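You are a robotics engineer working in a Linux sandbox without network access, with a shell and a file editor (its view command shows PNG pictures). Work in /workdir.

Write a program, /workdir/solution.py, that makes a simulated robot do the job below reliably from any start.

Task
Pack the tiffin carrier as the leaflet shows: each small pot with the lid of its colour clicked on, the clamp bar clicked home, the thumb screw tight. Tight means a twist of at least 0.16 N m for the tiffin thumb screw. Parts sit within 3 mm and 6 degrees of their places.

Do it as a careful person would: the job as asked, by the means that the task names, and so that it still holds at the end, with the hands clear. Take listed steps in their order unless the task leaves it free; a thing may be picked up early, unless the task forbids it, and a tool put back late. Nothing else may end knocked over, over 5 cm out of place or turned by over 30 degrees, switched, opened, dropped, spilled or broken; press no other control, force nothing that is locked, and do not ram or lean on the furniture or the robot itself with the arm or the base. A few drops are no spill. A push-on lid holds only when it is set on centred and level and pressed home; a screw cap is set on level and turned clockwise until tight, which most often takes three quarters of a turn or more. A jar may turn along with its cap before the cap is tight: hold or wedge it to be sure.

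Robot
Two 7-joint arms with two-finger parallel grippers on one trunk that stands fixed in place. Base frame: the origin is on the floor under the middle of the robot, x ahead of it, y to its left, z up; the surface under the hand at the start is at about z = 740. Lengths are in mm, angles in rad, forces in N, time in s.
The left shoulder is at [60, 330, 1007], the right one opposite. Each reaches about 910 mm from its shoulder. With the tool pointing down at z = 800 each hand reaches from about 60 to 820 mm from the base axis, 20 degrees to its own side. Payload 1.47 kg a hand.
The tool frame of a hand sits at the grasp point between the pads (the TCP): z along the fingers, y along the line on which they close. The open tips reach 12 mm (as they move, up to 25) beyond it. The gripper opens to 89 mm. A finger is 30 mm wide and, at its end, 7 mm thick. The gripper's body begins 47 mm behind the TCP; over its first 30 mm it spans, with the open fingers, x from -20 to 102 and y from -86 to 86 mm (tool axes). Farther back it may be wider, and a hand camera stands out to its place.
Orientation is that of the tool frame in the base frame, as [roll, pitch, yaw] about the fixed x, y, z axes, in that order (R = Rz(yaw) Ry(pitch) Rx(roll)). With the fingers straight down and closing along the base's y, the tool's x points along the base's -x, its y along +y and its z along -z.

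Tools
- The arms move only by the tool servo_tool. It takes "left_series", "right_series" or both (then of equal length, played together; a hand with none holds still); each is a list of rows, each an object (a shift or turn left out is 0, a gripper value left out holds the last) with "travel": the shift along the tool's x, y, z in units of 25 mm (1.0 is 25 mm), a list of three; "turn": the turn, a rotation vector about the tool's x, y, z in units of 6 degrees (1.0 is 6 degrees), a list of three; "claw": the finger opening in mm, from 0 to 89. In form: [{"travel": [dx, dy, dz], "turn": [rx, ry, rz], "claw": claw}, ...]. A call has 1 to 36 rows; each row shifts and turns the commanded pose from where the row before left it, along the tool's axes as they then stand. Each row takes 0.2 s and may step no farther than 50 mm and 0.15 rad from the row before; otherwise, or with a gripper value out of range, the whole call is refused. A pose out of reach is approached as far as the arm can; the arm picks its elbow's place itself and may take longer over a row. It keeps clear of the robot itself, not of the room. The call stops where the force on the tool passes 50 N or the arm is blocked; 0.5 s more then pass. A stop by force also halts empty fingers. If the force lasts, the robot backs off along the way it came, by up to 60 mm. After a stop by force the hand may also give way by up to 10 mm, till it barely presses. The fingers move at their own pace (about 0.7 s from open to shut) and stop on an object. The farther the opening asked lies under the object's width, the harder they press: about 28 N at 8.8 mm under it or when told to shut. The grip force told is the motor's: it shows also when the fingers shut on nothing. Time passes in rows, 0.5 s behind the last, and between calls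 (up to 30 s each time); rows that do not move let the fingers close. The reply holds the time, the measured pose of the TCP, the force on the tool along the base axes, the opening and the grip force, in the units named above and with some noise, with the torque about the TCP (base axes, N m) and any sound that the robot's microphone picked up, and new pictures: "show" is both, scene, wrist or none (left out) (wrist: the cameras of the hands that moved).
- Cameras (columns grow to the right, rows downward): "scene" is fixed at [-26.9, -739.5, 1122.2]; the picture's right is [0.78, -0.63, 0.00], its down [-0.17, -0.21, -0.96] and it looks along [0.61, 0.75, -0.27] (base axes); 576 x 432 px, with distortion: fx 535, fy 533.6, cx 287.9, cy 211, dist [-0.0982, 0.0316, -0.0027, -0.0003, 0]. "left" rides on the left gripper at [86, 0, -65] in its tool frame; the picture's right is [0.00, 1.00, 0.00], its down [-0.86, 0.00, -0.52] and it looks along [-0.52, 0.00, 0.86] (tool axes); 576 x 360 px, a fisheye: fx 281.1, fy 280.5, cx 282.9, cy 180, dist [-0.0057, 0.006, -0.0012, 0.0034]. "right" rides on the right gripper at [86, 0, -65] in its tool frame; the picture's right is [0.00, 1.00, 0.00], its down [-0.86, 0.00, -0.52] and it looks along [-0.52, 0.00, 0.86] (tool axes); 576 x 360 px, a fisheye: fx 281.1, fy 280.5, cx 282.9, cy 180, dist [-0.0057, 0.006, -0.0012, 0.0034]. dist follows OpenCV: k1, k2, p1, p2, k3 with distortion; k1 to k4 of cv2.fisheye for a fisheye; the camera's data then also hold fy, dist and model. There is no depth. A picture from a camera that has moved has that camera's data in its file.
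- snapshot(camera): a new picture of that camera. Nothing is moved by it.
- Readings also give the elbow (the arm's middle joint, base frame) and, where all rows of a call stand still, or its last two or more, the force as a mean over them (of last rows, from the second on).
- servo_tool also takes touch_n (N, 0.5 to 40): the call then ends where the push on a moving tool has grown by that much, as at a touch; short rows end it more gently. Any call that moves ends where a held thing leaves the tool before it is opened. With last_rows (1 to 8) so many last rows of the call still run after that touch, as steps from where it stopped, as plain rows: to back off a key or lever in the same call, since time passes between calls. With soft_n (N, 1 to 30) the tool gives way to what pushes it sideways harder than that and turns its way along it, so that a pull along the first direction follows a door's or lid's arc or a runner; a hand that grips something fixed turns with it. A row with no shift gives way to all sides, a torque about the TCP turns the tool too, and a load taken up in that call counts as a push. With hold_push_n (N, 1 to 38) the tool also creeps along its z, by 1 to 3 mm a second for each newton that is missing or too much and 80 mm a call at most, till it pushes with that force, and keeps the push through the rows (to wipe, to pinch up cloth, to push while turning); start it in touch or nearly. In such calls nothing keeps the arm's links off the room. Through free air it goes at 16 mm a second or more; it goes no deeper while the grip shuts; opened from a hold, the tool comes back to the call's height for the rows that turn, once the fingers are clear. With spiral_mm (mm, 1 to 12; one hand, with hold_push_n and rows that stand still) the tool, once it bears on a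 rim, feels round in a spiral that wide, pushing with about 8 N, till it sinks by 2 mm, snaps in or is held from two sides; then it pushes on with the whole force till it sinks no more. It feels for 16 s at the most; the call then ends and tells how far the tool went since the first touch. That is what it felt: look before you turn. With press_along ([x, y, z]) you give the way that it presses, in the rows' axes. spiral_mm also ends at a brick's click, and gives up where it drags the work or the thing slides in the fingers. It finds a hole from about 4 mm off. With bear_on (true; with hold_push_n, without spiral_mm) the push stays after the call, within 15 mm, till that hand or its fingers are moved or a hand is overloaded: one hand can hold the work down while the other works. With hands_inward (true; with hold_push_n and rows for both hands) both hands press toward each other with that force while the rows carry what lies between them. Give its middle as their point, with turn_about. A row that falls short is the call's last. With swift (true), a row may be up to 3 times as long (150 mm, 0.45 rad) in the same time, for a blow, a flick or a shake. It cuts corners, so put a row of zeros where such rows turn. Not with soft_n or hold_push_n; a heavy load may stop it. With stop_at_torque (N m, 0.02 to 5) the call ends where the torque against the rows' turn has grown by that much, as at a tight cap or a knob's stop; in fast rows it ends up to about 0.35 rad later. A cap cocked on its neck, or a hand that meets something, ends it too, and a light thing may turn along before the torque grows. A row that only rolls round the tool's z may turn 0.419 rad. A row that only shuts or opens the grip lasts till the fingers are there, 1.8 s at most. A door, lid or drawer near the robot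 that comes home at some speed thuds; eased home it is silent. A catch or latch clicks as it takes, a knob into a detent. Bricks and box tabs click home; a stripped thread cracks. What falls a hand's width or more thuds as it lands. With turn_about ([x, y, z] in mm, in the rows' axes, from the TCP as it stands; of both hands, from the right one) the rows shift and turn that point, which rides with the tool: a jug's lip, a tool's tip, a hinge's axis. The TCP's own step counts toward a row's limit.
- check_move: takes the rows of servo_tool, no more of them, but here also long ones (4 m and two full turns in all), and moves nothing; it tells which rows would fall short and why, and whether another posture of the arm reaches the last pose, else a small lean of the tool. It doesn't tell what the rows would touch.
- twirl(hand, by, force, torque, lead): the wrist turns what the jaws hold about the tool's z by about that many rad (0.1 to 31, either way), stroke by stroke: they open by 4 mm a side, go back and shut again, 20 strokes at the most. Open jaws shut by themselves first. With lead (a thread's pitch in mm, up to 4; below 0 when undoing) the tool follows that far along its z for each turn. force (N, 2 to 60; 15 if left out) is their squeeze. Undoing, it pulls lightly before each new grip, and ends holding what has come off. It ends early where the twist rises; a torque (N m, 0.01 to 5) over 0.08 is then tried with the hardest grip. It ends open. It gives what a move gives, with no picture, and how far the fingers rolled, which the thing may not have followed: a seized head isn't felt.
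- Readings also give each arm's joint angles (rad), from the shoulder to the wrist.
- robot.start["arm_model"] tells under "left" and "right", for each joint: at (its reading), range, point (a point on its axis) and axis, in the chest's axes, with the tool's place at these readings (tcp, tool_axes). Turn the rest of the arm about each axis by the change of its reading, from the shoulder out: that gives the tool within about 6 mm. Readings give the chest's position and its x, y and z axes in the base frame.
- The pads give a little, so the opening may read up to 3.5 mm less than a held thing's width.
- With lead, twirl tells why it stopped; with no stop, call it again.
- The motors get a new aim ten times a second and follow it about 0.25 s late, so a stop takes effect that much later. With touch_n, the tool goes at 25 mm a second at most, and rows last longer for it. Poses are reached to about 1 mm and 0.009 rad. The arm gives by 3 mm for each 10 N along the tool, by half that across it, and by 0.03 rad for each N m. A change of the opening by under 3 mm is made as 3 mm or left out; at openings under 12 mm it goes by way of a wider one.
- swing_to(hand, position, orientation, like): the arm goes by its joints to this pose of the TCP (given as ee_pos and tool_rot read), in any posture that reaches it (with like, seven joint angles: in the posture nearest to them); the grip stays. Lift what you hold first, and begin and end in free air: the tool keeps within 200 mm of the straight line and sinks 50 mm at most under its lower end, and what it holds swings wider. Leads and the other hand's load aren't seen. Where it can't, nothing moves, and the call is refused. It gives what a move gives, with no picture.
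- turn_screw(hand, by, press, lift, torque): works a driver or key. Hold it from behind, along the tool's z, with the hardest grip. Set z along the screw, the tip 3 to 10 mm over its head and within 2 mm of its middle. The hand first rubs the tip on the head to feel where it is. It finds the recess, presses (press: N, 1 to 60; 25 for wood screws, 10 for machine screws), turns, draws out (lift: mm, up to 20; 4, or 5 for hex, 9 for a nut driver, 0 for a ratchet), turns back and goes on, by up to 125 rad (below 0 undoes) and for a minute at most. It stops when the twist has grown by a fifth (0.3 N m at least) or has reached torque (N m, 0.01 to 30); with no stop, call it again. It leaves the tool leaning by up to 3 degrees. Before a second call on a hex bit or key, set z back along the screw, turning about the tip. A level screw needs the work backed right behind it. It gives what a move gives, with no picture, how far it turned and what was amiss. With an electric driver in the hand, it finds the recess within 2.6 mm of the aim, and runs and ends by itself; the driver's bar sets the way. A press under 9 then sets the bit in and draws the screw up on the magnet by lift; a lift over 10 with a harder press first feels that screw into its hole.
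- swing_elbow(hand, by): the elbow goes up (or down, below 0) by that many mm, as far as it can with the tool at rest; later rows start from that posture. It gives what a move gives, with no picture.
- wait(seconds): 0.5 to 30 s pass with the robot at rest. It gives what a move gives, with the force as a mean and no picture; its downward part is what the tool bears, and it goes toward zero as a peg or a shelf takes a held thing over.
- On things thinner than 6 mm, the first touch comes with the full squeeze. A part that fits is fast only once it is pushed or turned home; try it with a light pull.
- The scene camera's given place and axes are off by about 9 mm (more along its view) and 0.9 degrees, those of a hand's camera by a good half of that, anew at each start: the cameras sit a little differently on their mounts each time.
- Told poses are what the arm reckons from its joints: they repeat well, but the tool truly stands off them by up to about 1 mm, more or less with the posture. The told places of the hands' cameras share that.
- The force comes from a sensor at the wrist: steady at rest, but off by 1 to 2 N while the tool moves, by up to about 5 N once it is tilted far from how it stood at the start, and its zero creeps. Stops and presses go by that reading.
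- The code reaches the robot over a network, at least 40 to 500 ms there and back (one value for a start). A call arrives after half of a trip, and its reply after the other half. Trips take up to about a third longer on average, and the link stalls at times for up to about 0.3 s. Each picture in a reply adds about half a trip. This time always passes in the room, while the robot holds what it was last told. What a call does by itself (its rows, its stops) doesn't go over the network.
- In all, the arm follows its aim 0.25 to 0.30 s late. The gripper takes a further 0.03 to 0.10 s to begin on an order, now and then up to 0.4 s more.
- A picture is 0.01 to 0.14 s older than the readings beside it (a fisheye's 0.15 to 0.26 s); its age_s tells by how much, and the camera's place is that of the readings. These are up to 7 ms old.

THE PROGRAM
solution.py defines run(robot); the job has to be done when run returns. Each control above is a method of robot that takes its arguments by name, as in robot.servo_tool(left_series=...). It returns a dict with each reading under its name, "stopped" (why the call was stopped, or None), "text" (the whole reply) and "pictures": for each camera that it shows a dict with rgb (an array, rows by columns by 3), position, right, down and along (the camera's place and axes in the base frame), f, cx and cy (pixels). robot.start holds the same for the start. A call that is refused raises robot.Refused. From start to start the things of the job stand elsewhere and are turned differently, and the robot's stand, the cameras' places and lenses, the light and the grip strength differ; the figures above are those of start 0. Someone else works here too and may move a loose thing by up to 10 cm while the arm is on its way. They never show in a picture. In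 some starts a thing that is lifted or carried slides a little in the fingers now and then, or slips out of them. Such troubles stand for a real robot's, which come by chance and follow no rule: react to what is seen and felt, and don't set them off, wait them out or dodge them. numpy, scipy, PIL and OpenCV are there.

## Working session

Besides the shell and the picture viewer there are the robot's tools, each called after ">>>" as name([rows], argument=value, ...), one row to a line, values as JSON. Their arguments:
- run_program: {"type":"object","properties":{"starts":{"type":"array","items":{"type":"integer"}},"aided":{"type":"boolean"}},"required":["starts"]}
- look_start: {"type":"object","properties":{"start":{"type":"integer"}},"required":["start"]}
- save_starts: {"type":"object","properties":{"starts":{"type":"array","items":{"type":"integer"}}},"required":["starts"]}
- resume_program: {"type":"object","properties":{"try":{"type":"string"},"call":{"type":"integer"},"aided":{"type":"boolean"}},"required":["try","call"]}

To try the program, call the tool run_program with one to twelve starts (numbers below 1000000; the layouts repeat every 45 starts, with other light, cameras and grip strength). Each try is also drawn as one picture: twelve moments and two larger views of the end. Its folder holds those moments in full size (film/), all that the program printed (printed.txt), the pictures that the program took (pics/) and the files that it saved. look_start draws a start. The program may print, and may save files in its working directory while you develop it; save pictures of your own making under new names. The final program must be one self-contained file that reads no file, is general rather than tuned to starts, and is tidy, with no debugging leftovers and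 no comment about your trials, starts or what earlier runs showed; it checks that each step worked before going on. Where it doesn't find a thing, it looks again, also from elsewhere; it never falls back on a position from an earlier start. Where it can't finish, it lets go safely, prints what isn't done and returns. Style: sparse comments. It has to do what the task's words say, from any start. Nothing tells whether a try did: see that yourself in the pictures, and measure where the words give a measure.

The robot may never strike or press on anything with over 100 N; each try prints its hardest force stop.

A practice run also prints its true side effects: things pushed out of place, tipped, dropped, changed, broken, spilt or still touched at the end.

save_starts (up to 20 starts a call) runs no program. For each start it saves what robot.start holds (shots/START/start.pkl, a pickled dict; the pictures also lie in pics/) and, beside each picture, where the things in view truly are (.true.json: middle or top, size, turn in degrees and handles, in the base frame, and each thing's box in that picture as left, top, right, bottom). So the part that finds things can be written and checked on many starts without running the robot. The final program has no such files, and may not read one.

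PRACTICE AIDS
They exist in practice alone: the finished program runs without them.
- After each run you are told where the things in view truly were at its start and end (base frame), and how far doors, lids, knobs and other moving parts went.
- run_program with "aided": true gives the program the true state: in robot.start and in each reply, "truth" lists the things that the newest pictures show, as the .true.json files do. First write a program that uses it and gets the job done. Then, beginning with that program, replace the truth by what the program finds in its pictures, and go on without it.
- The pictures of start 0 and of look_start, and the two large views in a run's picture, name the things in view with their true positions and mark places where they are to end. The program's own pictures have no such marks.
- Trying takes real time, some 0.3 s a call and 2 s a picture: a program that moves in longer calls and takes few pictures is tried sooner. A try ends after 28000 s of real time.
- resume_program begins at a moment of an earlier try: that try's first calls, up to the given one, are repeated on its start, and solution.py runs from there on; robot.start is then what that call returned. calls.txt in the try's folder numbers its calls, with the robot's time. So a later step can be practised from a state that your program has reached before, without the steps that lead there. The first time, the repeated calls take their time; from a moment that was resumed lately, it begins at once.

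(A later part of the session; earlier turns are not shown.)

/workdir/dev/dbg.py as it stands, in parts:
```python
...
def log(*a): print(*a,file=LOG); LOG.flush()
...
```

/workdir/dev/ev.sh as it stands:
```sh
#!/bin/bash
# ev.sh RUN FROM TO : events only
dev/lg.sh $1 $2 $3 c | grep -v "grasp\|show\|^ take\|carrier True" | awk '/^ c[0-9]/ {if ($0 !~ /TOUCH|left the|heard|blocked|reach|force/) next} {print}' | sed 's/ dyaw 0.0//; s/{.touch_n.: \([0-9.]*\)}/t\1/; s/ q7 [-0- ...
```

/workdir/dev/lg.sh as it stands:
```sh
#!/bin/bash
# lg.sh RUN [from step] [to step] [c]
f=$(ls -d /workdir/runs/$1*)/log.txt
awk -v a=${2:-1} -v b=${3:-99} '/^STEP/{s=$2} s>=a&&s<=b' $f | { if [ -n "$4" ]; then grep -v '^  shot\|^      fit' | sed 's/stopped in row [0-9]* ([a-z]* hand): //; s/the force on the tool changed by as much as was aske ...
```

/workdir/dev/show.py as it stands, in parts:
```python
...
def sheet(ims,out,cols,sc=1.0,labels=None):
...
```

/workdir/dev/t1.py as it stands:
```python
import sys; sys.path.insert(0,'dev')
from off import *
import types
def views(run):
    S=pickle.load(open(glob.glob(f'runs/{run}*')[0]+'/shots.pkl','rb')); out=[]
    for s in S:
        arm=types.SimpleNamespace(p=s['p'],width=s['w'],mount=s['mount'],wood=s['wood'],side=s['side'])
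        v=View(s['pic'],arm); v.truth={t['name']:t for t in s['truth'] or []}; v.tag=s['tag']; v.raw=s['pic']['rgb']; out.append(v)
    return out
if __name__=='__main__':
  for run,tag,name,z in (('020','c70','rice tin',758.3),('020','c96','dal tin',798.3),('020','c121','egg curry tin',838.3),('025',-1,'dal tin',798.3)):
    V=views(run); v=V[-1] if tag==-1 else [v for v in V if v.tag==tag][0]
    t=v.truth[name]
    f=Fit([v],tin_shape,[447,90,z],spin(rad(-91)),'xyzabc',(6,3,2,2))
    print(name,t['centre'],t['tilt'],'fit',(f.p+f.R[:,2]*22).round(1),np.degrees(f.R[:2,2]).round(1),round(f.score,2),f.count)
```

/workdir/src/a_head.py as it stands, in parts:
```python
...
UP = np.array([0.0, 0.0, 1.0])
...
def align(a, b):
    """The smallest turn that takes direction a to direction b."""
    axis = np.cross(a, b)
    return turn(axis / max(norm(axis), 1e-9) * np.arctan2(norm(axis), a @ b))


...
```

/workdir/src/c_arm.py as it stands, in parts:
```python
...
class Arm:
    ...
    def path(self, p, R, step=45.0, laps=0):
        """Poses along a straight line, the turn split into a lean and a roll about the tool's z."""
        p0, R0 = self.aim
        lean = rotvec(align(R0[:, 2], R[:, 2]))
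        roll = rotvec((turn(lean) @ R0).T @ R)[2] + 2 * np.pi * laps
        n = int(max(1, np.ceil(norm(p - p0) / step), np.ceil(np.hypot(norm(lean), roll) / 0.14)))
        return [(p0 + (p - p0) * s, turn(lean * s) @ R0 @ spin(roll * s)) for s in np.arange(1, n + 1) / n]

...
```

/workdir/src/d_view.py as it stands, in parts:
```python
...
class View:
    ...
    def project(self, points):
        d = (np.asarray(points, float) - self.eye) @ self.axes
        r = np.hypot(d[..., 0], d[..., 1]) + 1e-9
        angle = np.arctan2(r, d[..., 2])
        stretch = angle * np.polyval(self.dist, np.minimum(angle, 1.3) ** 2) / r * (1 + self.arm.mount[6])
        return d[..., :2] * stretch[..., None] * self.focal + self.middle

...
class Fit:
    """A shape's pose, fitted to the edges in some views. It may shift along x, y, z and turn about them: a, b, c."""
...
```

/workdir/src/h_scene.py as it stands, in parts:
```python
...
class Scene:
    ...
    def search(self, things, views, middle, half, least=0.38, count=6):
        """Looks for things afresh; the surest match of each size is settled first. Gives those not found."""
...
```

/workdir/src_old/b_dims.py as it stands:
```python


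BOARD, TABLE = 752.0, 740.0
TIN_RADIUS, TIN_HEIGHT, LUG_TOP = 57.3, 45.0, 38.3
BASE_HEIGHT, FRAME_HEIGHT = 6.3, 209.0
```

```bash
cd /workdir && dev/ev.sh 029_start7 6 7 | grep -v push | head -30; dev/ev.sh 029_start8 8 8 | grep -v push| head -16; grep -h "^    hold" runs/029_*/log.txt | tr -s ' ' | python3 -c "
import sys,re,numpy as np
for l in sys.stdin:
    m=re.search(r'hold (.*?) \[(.*?)\] ax \[(.*?)\].*err \[(.*?)\] dyaw (\S+) tilt (\d+)/(\d+)',l)
    e=np.array(m[4].split(),float); ax=np.array(m[3].split(),float)
    if np.abs(e).max()>1.9 or int(m[7])>1 or int(m[6])>1 or abs(float(m[5]))>2: print(l.strip())
" | head -30
```

```text
STEP 6 the chutney pot in its place
 hold chutney pot [ 4.3 -0.1 42.4] ax [-0.4 0. ] [619.5 36.8 967.5] err [-2.6 -0.2 -3.5] tilt 0/0
 c190 r n16 t2.0 p [629.2 44.1 922.4] yaw -179 lean 1 F [-0.4 0.5 0.5] w 34.0 16.5 TOUCH
 lower True want [633.1 43.7 883.3] got [633. 44.2 880. ]
 compartment False [2.7 1.1 0. ] [634.6 44.5 883.3] err [-0.4 0.5 0.3] tilt 0/0
 hold chutney pot [ 4.8 0. 42.6] ax [-0.4 -0.1] [619.7 35.2 972.1] err [-0.3 0.2 0.1] tilt 0/0
 c206 r n16 t2.0 p [628.1 43.3 925.7] yaw -179 lean 0 F [-0.7 0.5 0.5] w 34.0 18.6 TOUCH
 lower True want [632.3 43.1 883.3] got [632.6 43.4 883.1]
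 compartment True [0.4 0. 0. ] [632.5 43.2 883.3] err [-0.5 0.2 0.3] tilt 0/0
DONE 6 call 210 63s [632.5 43.2 883.3] err [-0.5 0.2 0.3] tilt 0/0
STEP 7 the pickle pot lid clicked on
 !! set_aside
 c226 r n25 t3 p [428.6 90.9 782.5] yaw 150 lean 30 F [0.4 0. 0.5] w 38.3 16.5 TOUCH
 lower True want [430.2 89.9 752. ] got [430.3 90. 752.2]
 hold pickle pot lid [-4.8 0. 26.6] ax [-0.1 -0. ] [566.3 43.3 979.1] err [ 0.2 0.3 -0.1] tilt 0/0
 c245 r n26 t2.0 p [570.5 41.4 926.2] yaw -179 lean 0 F [-0.3 0. 0.8] w 39.6 16.7 TOUCH
 lower True want [566.2 42. 899.3] got [565.6 41.4 899.6]
 c250 r n14 t2 p [565.7 41.2 935.2] yaw -179 lean 0 F [-0.5 0.5 0.5] w 0.0 21.9 TOUCH
DONE 7 call 259 113s [566.9 40.8 899.3] err [2.9 0.8 1.1] tilt 0/0
STEP 8 the chutney pot lid clicked on
 !! set_aside
 c231 r n25 t3 p [282.5 154.3 781.3] yaw -30 lean 15 F [0. 0.4 0.1] w 38.8 21.6 TOUCH
 lower True want [280. 155.6 752. ] got [280.2 155.6 751.8]
 hold chutney pot lid [ 5. 0.2 26.2] ax [-0. -0.] [482.8 138.3 978.3] err [-0.2 -0.7 0.1] tilt 0/0
 c253 r n26 t2.0 p [477.5 137.8 925.5] yaw 179 lean 0 F [ 0. -0.5 0.9] w 39.1 21.3 TOUCH
 lower True want [482.5 138.2 899.3] got [482.4 137.5 899.3]
 c258 r n14 t2 p [483.2 137.6 935.8] yaw 179 lean 0 F [ 0. -0.2 1. ] w 0.0 22.6 TOUCH
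DONE 8 call 265 110s [481.9 137.6 899.3] err [-0.1 -0.4 1.1] tilt 0/0
hold dal tin [ 1.9 -56.3 53.9] ax [-0.8 0.1] [449.6 138.5 972.1] err [-0.3 -2.2 -0.4] dyaw -2.2 tilt 1/1
hold divided tin [ 1.9 -56.4 53.9] ax [-0.1 0.2] [447.5 86.7 971.1] err [ 0.6 -2.1 -0.4] dyaw -1.9 tilt 0/1
hold second laddoo [-0.2 -0.5 37. ] ax [-0. 0.1] [444.6 125.5 970.7] err [-0.4 -1.5 -1.3] dyaw 0.0 tilt 0/45
hold divided tin [ 2. -56.3 53.4] ax [-0.3 0.1] [598.5 40.6 972. ] err [ 0.5 -2.3 0.5] dyaw -1.3 tilt 0/0
hold divided tin [ 2. -56.3 53.4] ax [-0.3 0.1] [599.7 42.6 972.3] err [ 0.7 -2.3 -0.2] dyaw -1.1 tilt 0/0
hold divided tin [ 2. -56.3 53.4] ax [-0.3 0.1] [599.7 42.5 972. ] err [ 0.6 -2.3 0.5] dyaw -1.6 tilt 0/0
hold chutney pot [ 4.3 -0.1 42.4] ax [-0.4 0. ] [619.5 36.8 967.5] err [-2.6 -0.2 -3.5] dyaw 0.0 tilt 0/0
hold chutney pot [ 4.5 0.3 41.3] ax [-0.4 0.2] [480.6 138. 969.9] err [-1.5 -1. -2.1] dyaw 0.0 tilt 1/0
```

```bash
cd /workdir && for s in 4 8; do grep -B3 "^    hold" runs/029_start$s/log.txt | tr -s ' ' | python3 -c "
import sys,re,numpy as np
F=[];seen=set()
for l in sys.stdin:
    if l.startswith(' fit'): F.append(re.sub(r'n \d+ ','',l.strip()[4:]))
    if l.startswith(' hold'):
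        m=re.search(r'hold (.*?) \[(.*?)\] ax \[(.*?)\].*err \[(.*?)\] dyaw (\S+) tilt (\d+)/(\d+)',l)
        if m[1] not in seen: print(m[1][:14].ljust(14),F[0].replace('xyzb 8','').replace('xzbc 8',''),'|',F[-1].split('dr')[0],'| err',m[4])
        seen.add(m[1]); F=[]
"; done; grep "^  c26[4-9] \|^  c27[0-2] " runs/029_start4/log.txt | tr -s ' ' | cut -c1-120
```

```text
rice tin        sc 0.64 dp [0.2 0. 0.4] dr [0. 0. 0.] | c 5 sc 0.52 dp [0. 0. 0.]  | err  0.4 0.6 -0. 
dal tin         sc 0.67 dp [0. 0. 0.9] dr [-0. 0.1 -1. ] | c 5 sc 0.45 dp [0. 0. 0.]  | err  0.4 -0.1 0.5
egg curry tin   sc 0.78 dp [-0.2 0. 1.1] dr [-0. -0.1 -0.4] | c 5 sc 0.43 dp [0. 0. 0.]  | err 0.8 0.6 1.2
divided tin     sc 0.72 dp [0.5 0. 0.9] dr [-0. -0.3 0.1] | c 5 sc 0.32 dp [0. 0. 0.]  | err  0.6 -0.4 -0. 
pickle pot      sc 0.96 dp [-0.1 0.2 -0.2] dr [ 0. -1. -0.] | xy 5 sc 0.94 dp [0.2 0.2 0. ]  | err -0.4 -0.3 0.2
chutney pot     sc 0.63 dp [-1.9 0.1 2.6] dr [-0. -0.2 0. ] | xy 5 sc 0.59 dp [ 0. 0.3 -0. ]  | err -0.4 -0.7 0.1
pickle pot lid  sc 0.98 dp [0.2 0.2 0.1] dr [-0. 0. 0.] | xy 5 sc 0.98 dp [0.3 0.2 0. ]  | err  0.8 -1.1 -0.5
chutney pot li  sc 0.94 dp [-0.4 0.1 0.5] dr [ 0. -0.2 0. ] | xy 5 sc 0.92 dp [ 0. 0.1 -0. ]  | err  0.7 -0.2 0.7
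first laddoo   xyz 8 sc 0.86 dp [-0.9 0.1 1.7] dr [0. 0. 0.] | xy 5 sc 0.67 dp [ 0.5 0.3 -0. ]  | err  0.4 -1.5 -0.6
second laddoo  xyz 8 sc 0.77 dp [ 0.3 0.4 -0.1] dr [0. 0. 0.] | xy 5 sc 0.83 dp [0.2 0.3 0. ]  | err  0.8 -0.7 0.2
rice tin        sc 0.63 dp [-0.7 0. 1. ] dr [-0. 0.2 -0.7] | c 5 sc 0.29 dp [0. 0. 0.]  | err  0.7 -0.2 0.4
dal tin         sc 0.63 dp [ 0.2 -0. 1. ] dr [ 0. -0. -0.3] | c 5 sc 0.40 dp [0. 0. 0.]  | err 0.9 0.8 0.5
egg curry tin   sc 0.76 dp [-0.4 -0. 0.7] dr [-0. 0.2 -0.6] | c 5 sc 0.44 dp [0. 0. 0.]  | err 0.9 0.1 0.3
divided tin     sc 0.66 dp [-0.3 0. -0.2] dr [-0. 0.1 -0.6] | c 5 sc 0.47 dp [0. 0. 0.]  | err 0.5 0.3 0.3
pickle pot      sc 0.81 dp [-0.3 0.4 -0.3] dr [ 0. -0.4 -0. ] | xy 5 sc 0.79 dp [-0.4 0.5 0. ]  | err -1. -0.8 0.5
chutney pot     sc 0.58 dp [-1.4 0.5 2.2] dr [-0. 0.5 0. ] | xy 5 sc 0.44 dp [ 0. 0.4 -0. ]  | err -1.5 -1. -2.1
pickle pot lid  sc 1.00 dp [-0.7 0.4 0.6] dr [-0. -0.5 0. ] | xy 5 sc 1.00 dp [-0.1 0.4 0. ]  | err  0.4 -0.6 0.9
chutney pot li  sc 0.68 dp [ 1.5 0.2 -1.5] dr [0. 1.2 0. ] | xy 5 sc 0.64 dp [ 0.1 0.2 -0. ]  | err -0.2 -0.7 0.1
first laddoo   xyz 8 sc 0.81 dp [-0.6 0.2 0.5] dr [0. 0. 0.] | xy 5 sc 0.80 dp [-0.1 0.2 -0. ]  | err  1.1 -1.8 0.1
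second laddoo  xyz 8 sc 0.75 dp [-0. 0.3 0.3] dr [0. 0. 0.] | xy 5 sc 0.75 dp [0.2 0.3 0. ]  | err  0.4 -1.6 -0.2
lid            xzb 8 sc 0.70 dp [ 0.1 0. -0.8] dr [-0. 0.1 -0. ] | xy 5 sc 0.77 dp [-0.3 0.4 -0. ]  | err  0.2 -0.6 0.5
clamp bar      xyzbc 8 sc 0.65 dp [ 1.2 0.3 -1. ] dr [ 0. 1.5 -0.4] | xyc 5 sc 0.61 dp [ 0.1 0.6 -0. ]  | err  0.9 -0.6 0.1
thumb screw     sc 0.97 dp [ 0.3 0.3 -0.4] dr [ 0. 0.4 -0. ] | xy 5 sc 0.95 dp [-0.1 0.3 -0. ]  | err -0.5 0.4 0.1
 c264 r servo n1 {'show': 'wrist'} p [ 530.8 -282. 826.6] yaw -180 lean 0 F [ 0.2 -0.6 0.2] w 43.9 0.0 q7 -0.1 
 c265 r servo n2 p [ 530.8 -281.5 812.6] yaw -180 lean 0 F [ 0.1 -0.4 -0.2] w 43.9 0.0 q7 -0.1 
 c266 r servo n8 {'touch_n': 5} p [ 530.9 -281.8 788.1] yaw -180 lean 0 F [ 0.2 -0.4 -0.1] w 43.9 0.0 q7 -0.1 
 c267 r servo n1 p [ 530.9 -281.6 789.5] yaw -180 lean 0 F [ 0. -0.6 -0.1] w 43.9 0.1 q7 -0.1 
 c268 r servo n1 p [ 531.1 -281.5 789.7] yaw -180 lean 0 F [ 0.3 -0.7 0.3] w 32.3 5.5 q7 -0.1 
 c269 r servo n4 p [ 531.6 -280.7 815.3] yaw -180 lean 0 F [-0.2 -0.7 -0.3] w 32.3 5.3 q7 -0.1 
 c270 r servo n7 p [ 531.2 -281. 1010. ] yaw -180 lean 0 F [ 0.2 -0.8 0. ] w 32.0 3.9 q7 0.1 
 c271 r servo n12 p [ 551.5 56.7 1009.4] yaw -90 lean 0 F [ 0.2 -0.5 -0.4] w 32.0 3.9 q7 -1.0 
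 c272 r servo n1 {'show': 'wrist'} p [ 551.4 56.2 1009.8] yaw -90 lean 0 F [-0.1 -0.6 -0.3] w 32.0 4.3 q7 -1.0 
```

```bash
cd /workdir && cat > dev/u5.py <<'EOF'
import sys,re; sys.path.insert(0,'dev')
from t1 import *
def holds(runs,names):
    """view, name, prior in-hand position, log line"""
    out=[]
    for run in runs:
        V=views(run); last=None; dp=None; seen=set()
        for l in open(glob.glob(f'runs/{run}*')[0]+'/log.txt'):
            if l.startswith('  shot'): last=int(l.split()[1]); F=[]
            m=re.match(r'      fit (\w+) (\d+) .*dp \[(.*?)\]',l)
            if m: F.append(np.array(m[3].split(),float))
            m=re.match(r'    hold (.*?) \[(.*?)\]',l)
            if m and m[1] in names and m[1] not in seen:
                seen.add(m[1]); out.append((V[last],m[1],np.array(m[2].split(),float),F,run))
    return out
def marked(v,f,k=4,box=440):
    im=cv2.resize(np.clip((v.raw/255.)**0.6*255,0,255).astype(np.uint8),None,fx=k,fy=k,interpolation=cv2.INTER_CUBIC)
    _,pts,found,nrm,w=f.marks[0]; uv=v.project(f.p+pts@f.R.T)
    for u,g,ww in zip(uv,found,w):
        cv2.circle(im,tuple(((u+.5)*k-.5).round().astype(int).tolist()),1,(0,255,255),-1)
        cv2.circle(im,tuple(((g+.5)*k-.5).round().astype(int).tolist()),1,(255,int(255*(1-ww)),int(255*(1-ww))),-1)
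    c=((uv.min(0)+uv.max(0))/2*k).astype(int); im=np.pad(im,((box,box),(box,box),(0,0)))
    return im[c[1]+box//2:c[1]+box+box//2,c[0]+box//2:c[0]+box+box//2][::-1,::-1].copy()
RUNS29=['026_start0','026_start1']+['029_start%d'%s for s in (3,4,6,7,8)]
if __name__=='__main__':
    ims=[]
    for v,name,h,F,run in holds(RUNS29,('chutney pot',))[1:]:
        p=v.p+v.R@[6,0,39.0]
        f=Fit([v],pot_shape,p,align(UP,-v.R[:,2]),'y',(5,3),v.R); ims.append(marked(v,f)); print(run,round(f.score,2))
    sheet(ims[:6],'dev/a.png',3,1.0)
EOF
python3 dev/u5.py
```

```text
026_start1 0.55
029_start3 0.35
029_start4 0.53
029_start6 0.53
029_start7 0.38
029_start8 0.46
```

View /workdir/dev/a.png

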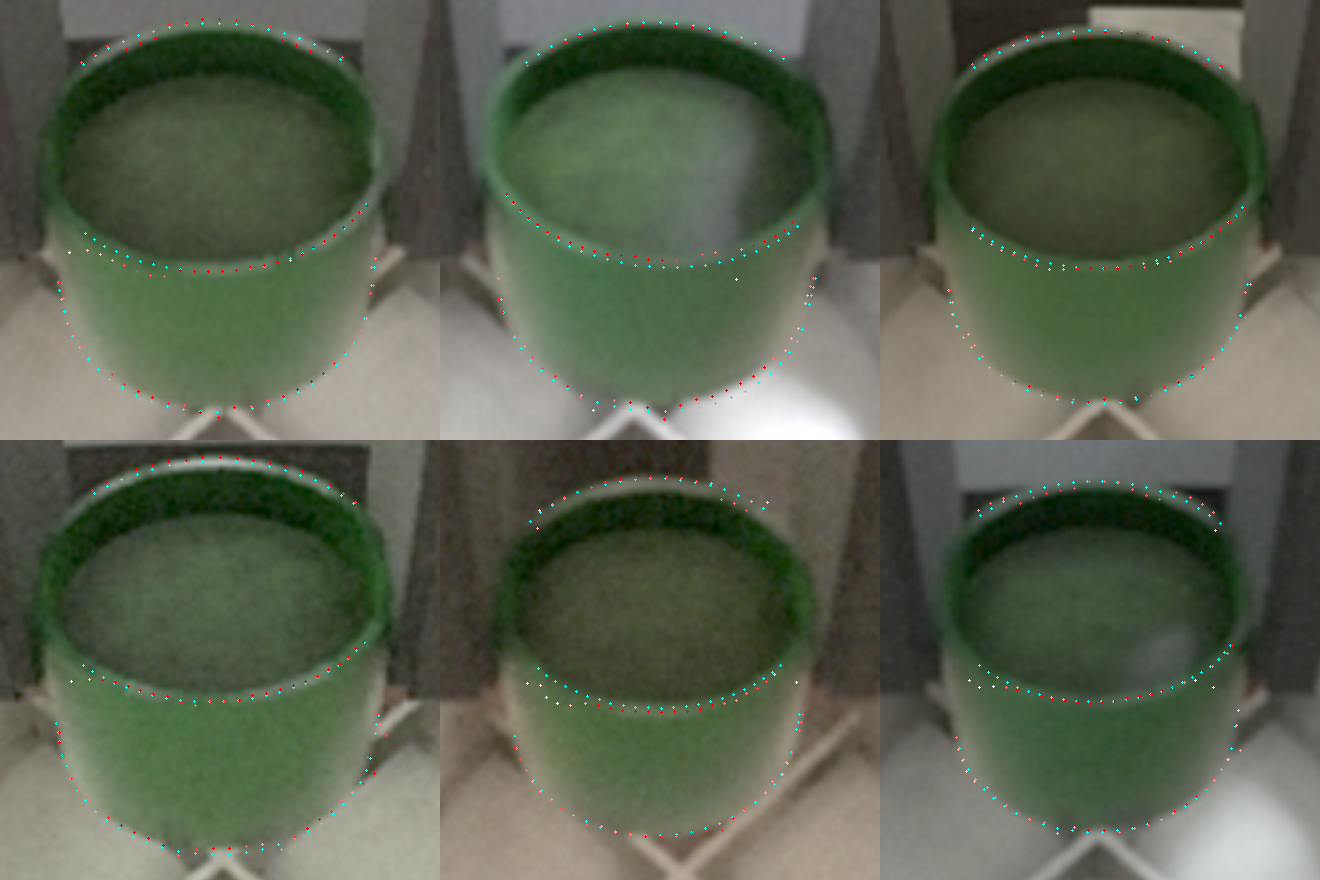

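```bash
cd /workdir && wc -l src/* && cat src/a_head.py src/b_dims.py src/c_arm.py
```

```text
   72 src/a_head.py
    9 src/b_dims.py
  155 src/c_arm.py
  207 src/d_view.py
   86 src/e_shapes.py
   72 src/f_maps.py
  234 src/g_things.py
  216 src/h_scene.py
  528 src/m_job.py
 1579 total
"""Packs the tiffin carrier in the order of its leaflet. Lengths in mm, angles in rad, base frame."""
import copy
from collections import namedtuple
from functools import lru_cache

import cv2
import numpy as np
from scipy.spatial.transform import Rotation

rad, norm = np.radians, np.linalg.norm
UP = np.array([0.0, 0.0, 1.0])
DOWN = np.diag([-1.0, 1.0, -1.0])


class Trouble(Exception):
    """A step has gone wrong; it may be tried again."""


def turn(vector):
    return cv2.Rodrigues(np.asarray(vector, float))[0]


def rotvec(R):
    return Rotation.from_matrix(R).as_rotvec()


def spin(angle):
    return turn(UP * angle)


def heading(angle):
    return np.array([np.cos(angle), np.sin(angle), 0.0])


def bearing(v):
    return np.arctan2(v[1], v[0])


def wrap(angle, period=2 * np.pi):
    return (angle + period / 2) % period - period / 2


def unit(v):
    return v / norm(v)


def at(p, z):
    return np.array([p[0], p[1], z], float)


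def down(yaw):
    """Fingers down, the camera looking towards this bearing."""
    return spin(yaw) @ DOWN


def yaw_of(R):
    return bearing(R[:, 1]) - np.pi / 2


def align(a, b):
    """The smallest turn that takes direction a to direction b."""
    axis = np.cross(a, b)
    return turn(axis / max(norm(axis), 1e-9) * np.arctan2(norm(axis), a @ b))


def angle_between(R, other):
    return norm(rotvec(R.T @ other))


def tip_depth(opening):
    """How far the finger tips reach beyond the TCP."""
    return float(np.interp(opening, [0, 20, 34, 42, 60, 75, 89], [24.4, 25.1, 24.6, 23.8, 21.0, 17.3, 12.2]))


BOARD, TABLE, OVERHEAD, CRUISE = 752.0, 740.0, 971.0, 1010.0
TIN_RADIUS, TIN_WALL, TIN_HEIGHT, TIN_PITCH, TIN_FLOOR, LUG_TOP = 57.3, 56.2, 45.0, 40.0, 5.0, 38.3
BASE_HEIGHT, FRAME_HEIGHT = 6.3, 209.0
COMPARTMENT, CAP_SEAT, BAR_SEAT, SCREW_LOOSE, SCREW_TIGHT = 33.0, 16.0, 197.0, 34.5, 27.0
# In the frame's axes: the board's middle and half size. In the board's: the screw's holder and the bar's rests.
BOARD_MIDDLE, BOARD_HALF = np.array([0.0, -50.0, 0.0]), np.array([430.0, 165.0])
FIXTURES = [(385, -60, 22, 15), (305, 85, 12, 22), (385, 85, 12, 22)]


# ---------------------------------------------------------------- arms

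class Arm:
    def __init__(self, robot, side, state):
        self.robot, self.side, self.state = robot, side, state
        model = robot.start['arm_model'][side]
        chest = np.array(robot.start['chest position'])
        self.rest, self.limits = np.array(model['at']), np.array(model['range'])
        self.points = np.array(model['point']) + chest
        self.axes = np.array([unit(np.array(a)) for a in model['axis']])
        self.tcp = np.array(model['tcp']) + chest
        self.tool = Rotation.from_matrix(np.array(model['tool_axes']).T).as_matrix()
        self.shoulder, self.sign = self.points[0], 1 if side == 'left' else -1
        self.mount, self.wood, self.snapped = np.zeros(7), WOOD, False
        self.aim = self.p, self.R

    def reading(self, name):
        return np.array(self.state[f'{self.side}_{name}'], float)

    p = property(lambda self: self.reading('ee_pos'))
    R = property(lambda self: Rotation.from_euler('xyz', self.reading('tool_rot')).as_matrix())
    q = property(lambda self: self.reading('joint angles'))
    width = property(lambda self: float(self.reading('width')))
    force = property(lambda self: self.reading('ft_force'))

    def call(self, control, **args):
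        reply = getattr(self.robot, control)(**args)
        self.state.update(reply)
        self.snapped |= 'snap' in reply['text']
        if control != 'servo_tool' or 'hold_push_n' in args:
            self.aim = self.p, self.R
        return reply

    def roll(self, p, R):
        """The wrist's roll away from the middle of its range."""
        return wrap(yaw_of(R) - bearing(p - self.shoulder) - np.pi)

    def spare(self, p):
        """How much farther out the hand could reach at this place."""
        return np.interp(p[2], [770, 900, 960, 1030, 1100], [718, 702, 686, 658, 620]) - norm((p - self.shoulder)[:2])

    def within(self, p):
        return p + min(0, self.spare(p)) * heading(bearing(p - self.shoulder))

    def chain(self, q):
        R, t, points, axes = np.eye(3), np.zeros(3), [], []
        for point, axis, change in zip(self.points, self.axes, q - self.rest):
            points.append(R @ point + t)
            axes.append(R @ axis)
            step = turn(axis * change)
            R, t = R @ step, t + R @ (point - step @ point)
        return R @ self.tcp + t, R @ self.tool, np.array(points), np.array(axes)

    def solve(self, p, R, q):
        """Joint angles near q for this pose, the last joint unbounded; None if out of reach."""
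        q = q.copy()
        for _ in range(40):
            here, axes_here, points, axes = self.chain(q)
            error = np.r_[(p - here) / 300, rotvec(R @ axes_here.T)]
            if norm(error) < 1e-3:
                return q
            J = np.c_[np.cross(axes, here - points) / 300, axes].T
            step = J.T @ np.linalg.solve(J @ J.T + 2e-3 * np.eye(6), error)
            q += step * min(1, 0.4 / np.abs(step).max())
            q[:6] = np.clip(q[:6], self.limits[:6, 0], self.limits[:6, 1])
        return None

    def path(self, p, R, step=45.0, laps=0):
        """Poses along a straight line, the turn split into a lean and a roll about the tool's z."""
        p0, R0 = self.aim
        lean = rotvec(align(R0[:, 2], R[:, 2]))
        roll = rotvec((turn(lean) @ R0).T @ R)[2] + 2 * np.pi * laps
        n = int(max(1, np.ceil(norm(p - p0) / step), np.ceil(np.hypot(norm(lean), roll) / 0.14)))
        return [(p0 + (p - p0) * s, turn(lean * s) @ R0 @ spin(roll * s)) for s in np.arange(1, n + 1) / n]

    def follow(self, poses, q):
        for p, R in poses[len(poses) % 3 or 3:][::3] + poses[-1:]:
            q = self.solve(p, R, q)
            if q is None:
                break
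        return q

    def play(self, poses, claw=None, **options):
        """Rows count from the commanded pose, which the reading strays from a little: the aim keeps track of it."""
        for first in range(0, len(poses), 36):
            (p0, R0), rows = self.aim, []
            for p, R in poses[first:first + 36]:
                rows.append({'travel': (R0.T @ (p - p0) / 25).tolist(), 'turn': (rotvec(R0.T @ R) / rad(6)).tolist()})
                p0, R0 = p, R
            if claw is not None:
                rows[0]['claw'] = float(claw)
            reply = self.rows(rows, **options)
            self.aim = self.p, self.R
            if reply['stopped']:
                break
            if norm(self.p - p) < 1.6 and angle_between(R, self.R) < 0.015:
                self.aim = p + 0.3 * (self.p - p), R @ turn(0.3 * rotvec(R.T @ self.R))
        return reply

    def rows(self, rows, **options):
        return self.call('servo_tool', **{self.side + '_series': rows}, **options)

    def go(self, p, R=None, step=45.0, claw=None, **options):
        """Straight to a pose, rolling the way that keeps the last joint within its range."""
        p, R = np.array(p, float), self.R if R is None else R
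        laps = 0
        if angle_between(self.R, R) > 0.1 or norm((p - self.p)[:2]) > 30:
            q = self.follow(self.path(p, R), self.q)
            if q is not None and abs(q[6]) > np.pi:
                _, tool, _, axes = self.chain(q)
                laps = -int(np.sign(q[6] * (axes[6] @ tool[:, 2])))
        return self.play(self.path(p, R, step, laps), claw, **options)

    def move(self, p, R=None, **options):
        """A move through free air."""
        stopped = self.go(p, R, **options)['stopped']
        if stopped:
            raise Trouble(stopped)

    def rise(self, z, step=30.0):
        if self.p[2] < z - 2:
            if self.spare(at(self.p, z)) < 0 and self.p[2] < 840:
                self.move(at(self.p, 860), step=step)
            self.move(self.within(at(self.p, z)), step=step)

    def travel(self, p, R, **options):
        """Over the carrier to a pose at least as high."""
        self.rise(CRUISE)
        self.move(self.within(p), R, **options)

    def settle(self, p, R):
        for _ in range(3):
            if norm(self.p - p) < 0.8 and angle_between(self.R, R) < 0.006:
                break
            self.move(p, R)

    def feel(self, p, R, step, force):
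        """Moves till it touches something; tells whether it did."""
        stopped = self.go(p, R, step=step, touch_n=force)['stopped']
        if stopped and 'as was asked' not in stopped:
            raise Trouble(stopped)
        return bool(stopped)

    def grip(self, opening):
        return self.rows([{'claw': float(np.clip(opening, 0, 89))}])

    def push(self, force, rest):
        """Pushes along the fingers, giving way to what sideways force has built up since the hand was free."""
        give = self.R.T @ at(self.force - rest, 0) * 0.15
        self.rows([{'travel': (give / 25).tolist()}] + [{}] * 4, hold_push_n=force)

    def look(self):
        return View(self.rows([{}], show='wrist')['pictures'][self.side], self)
```

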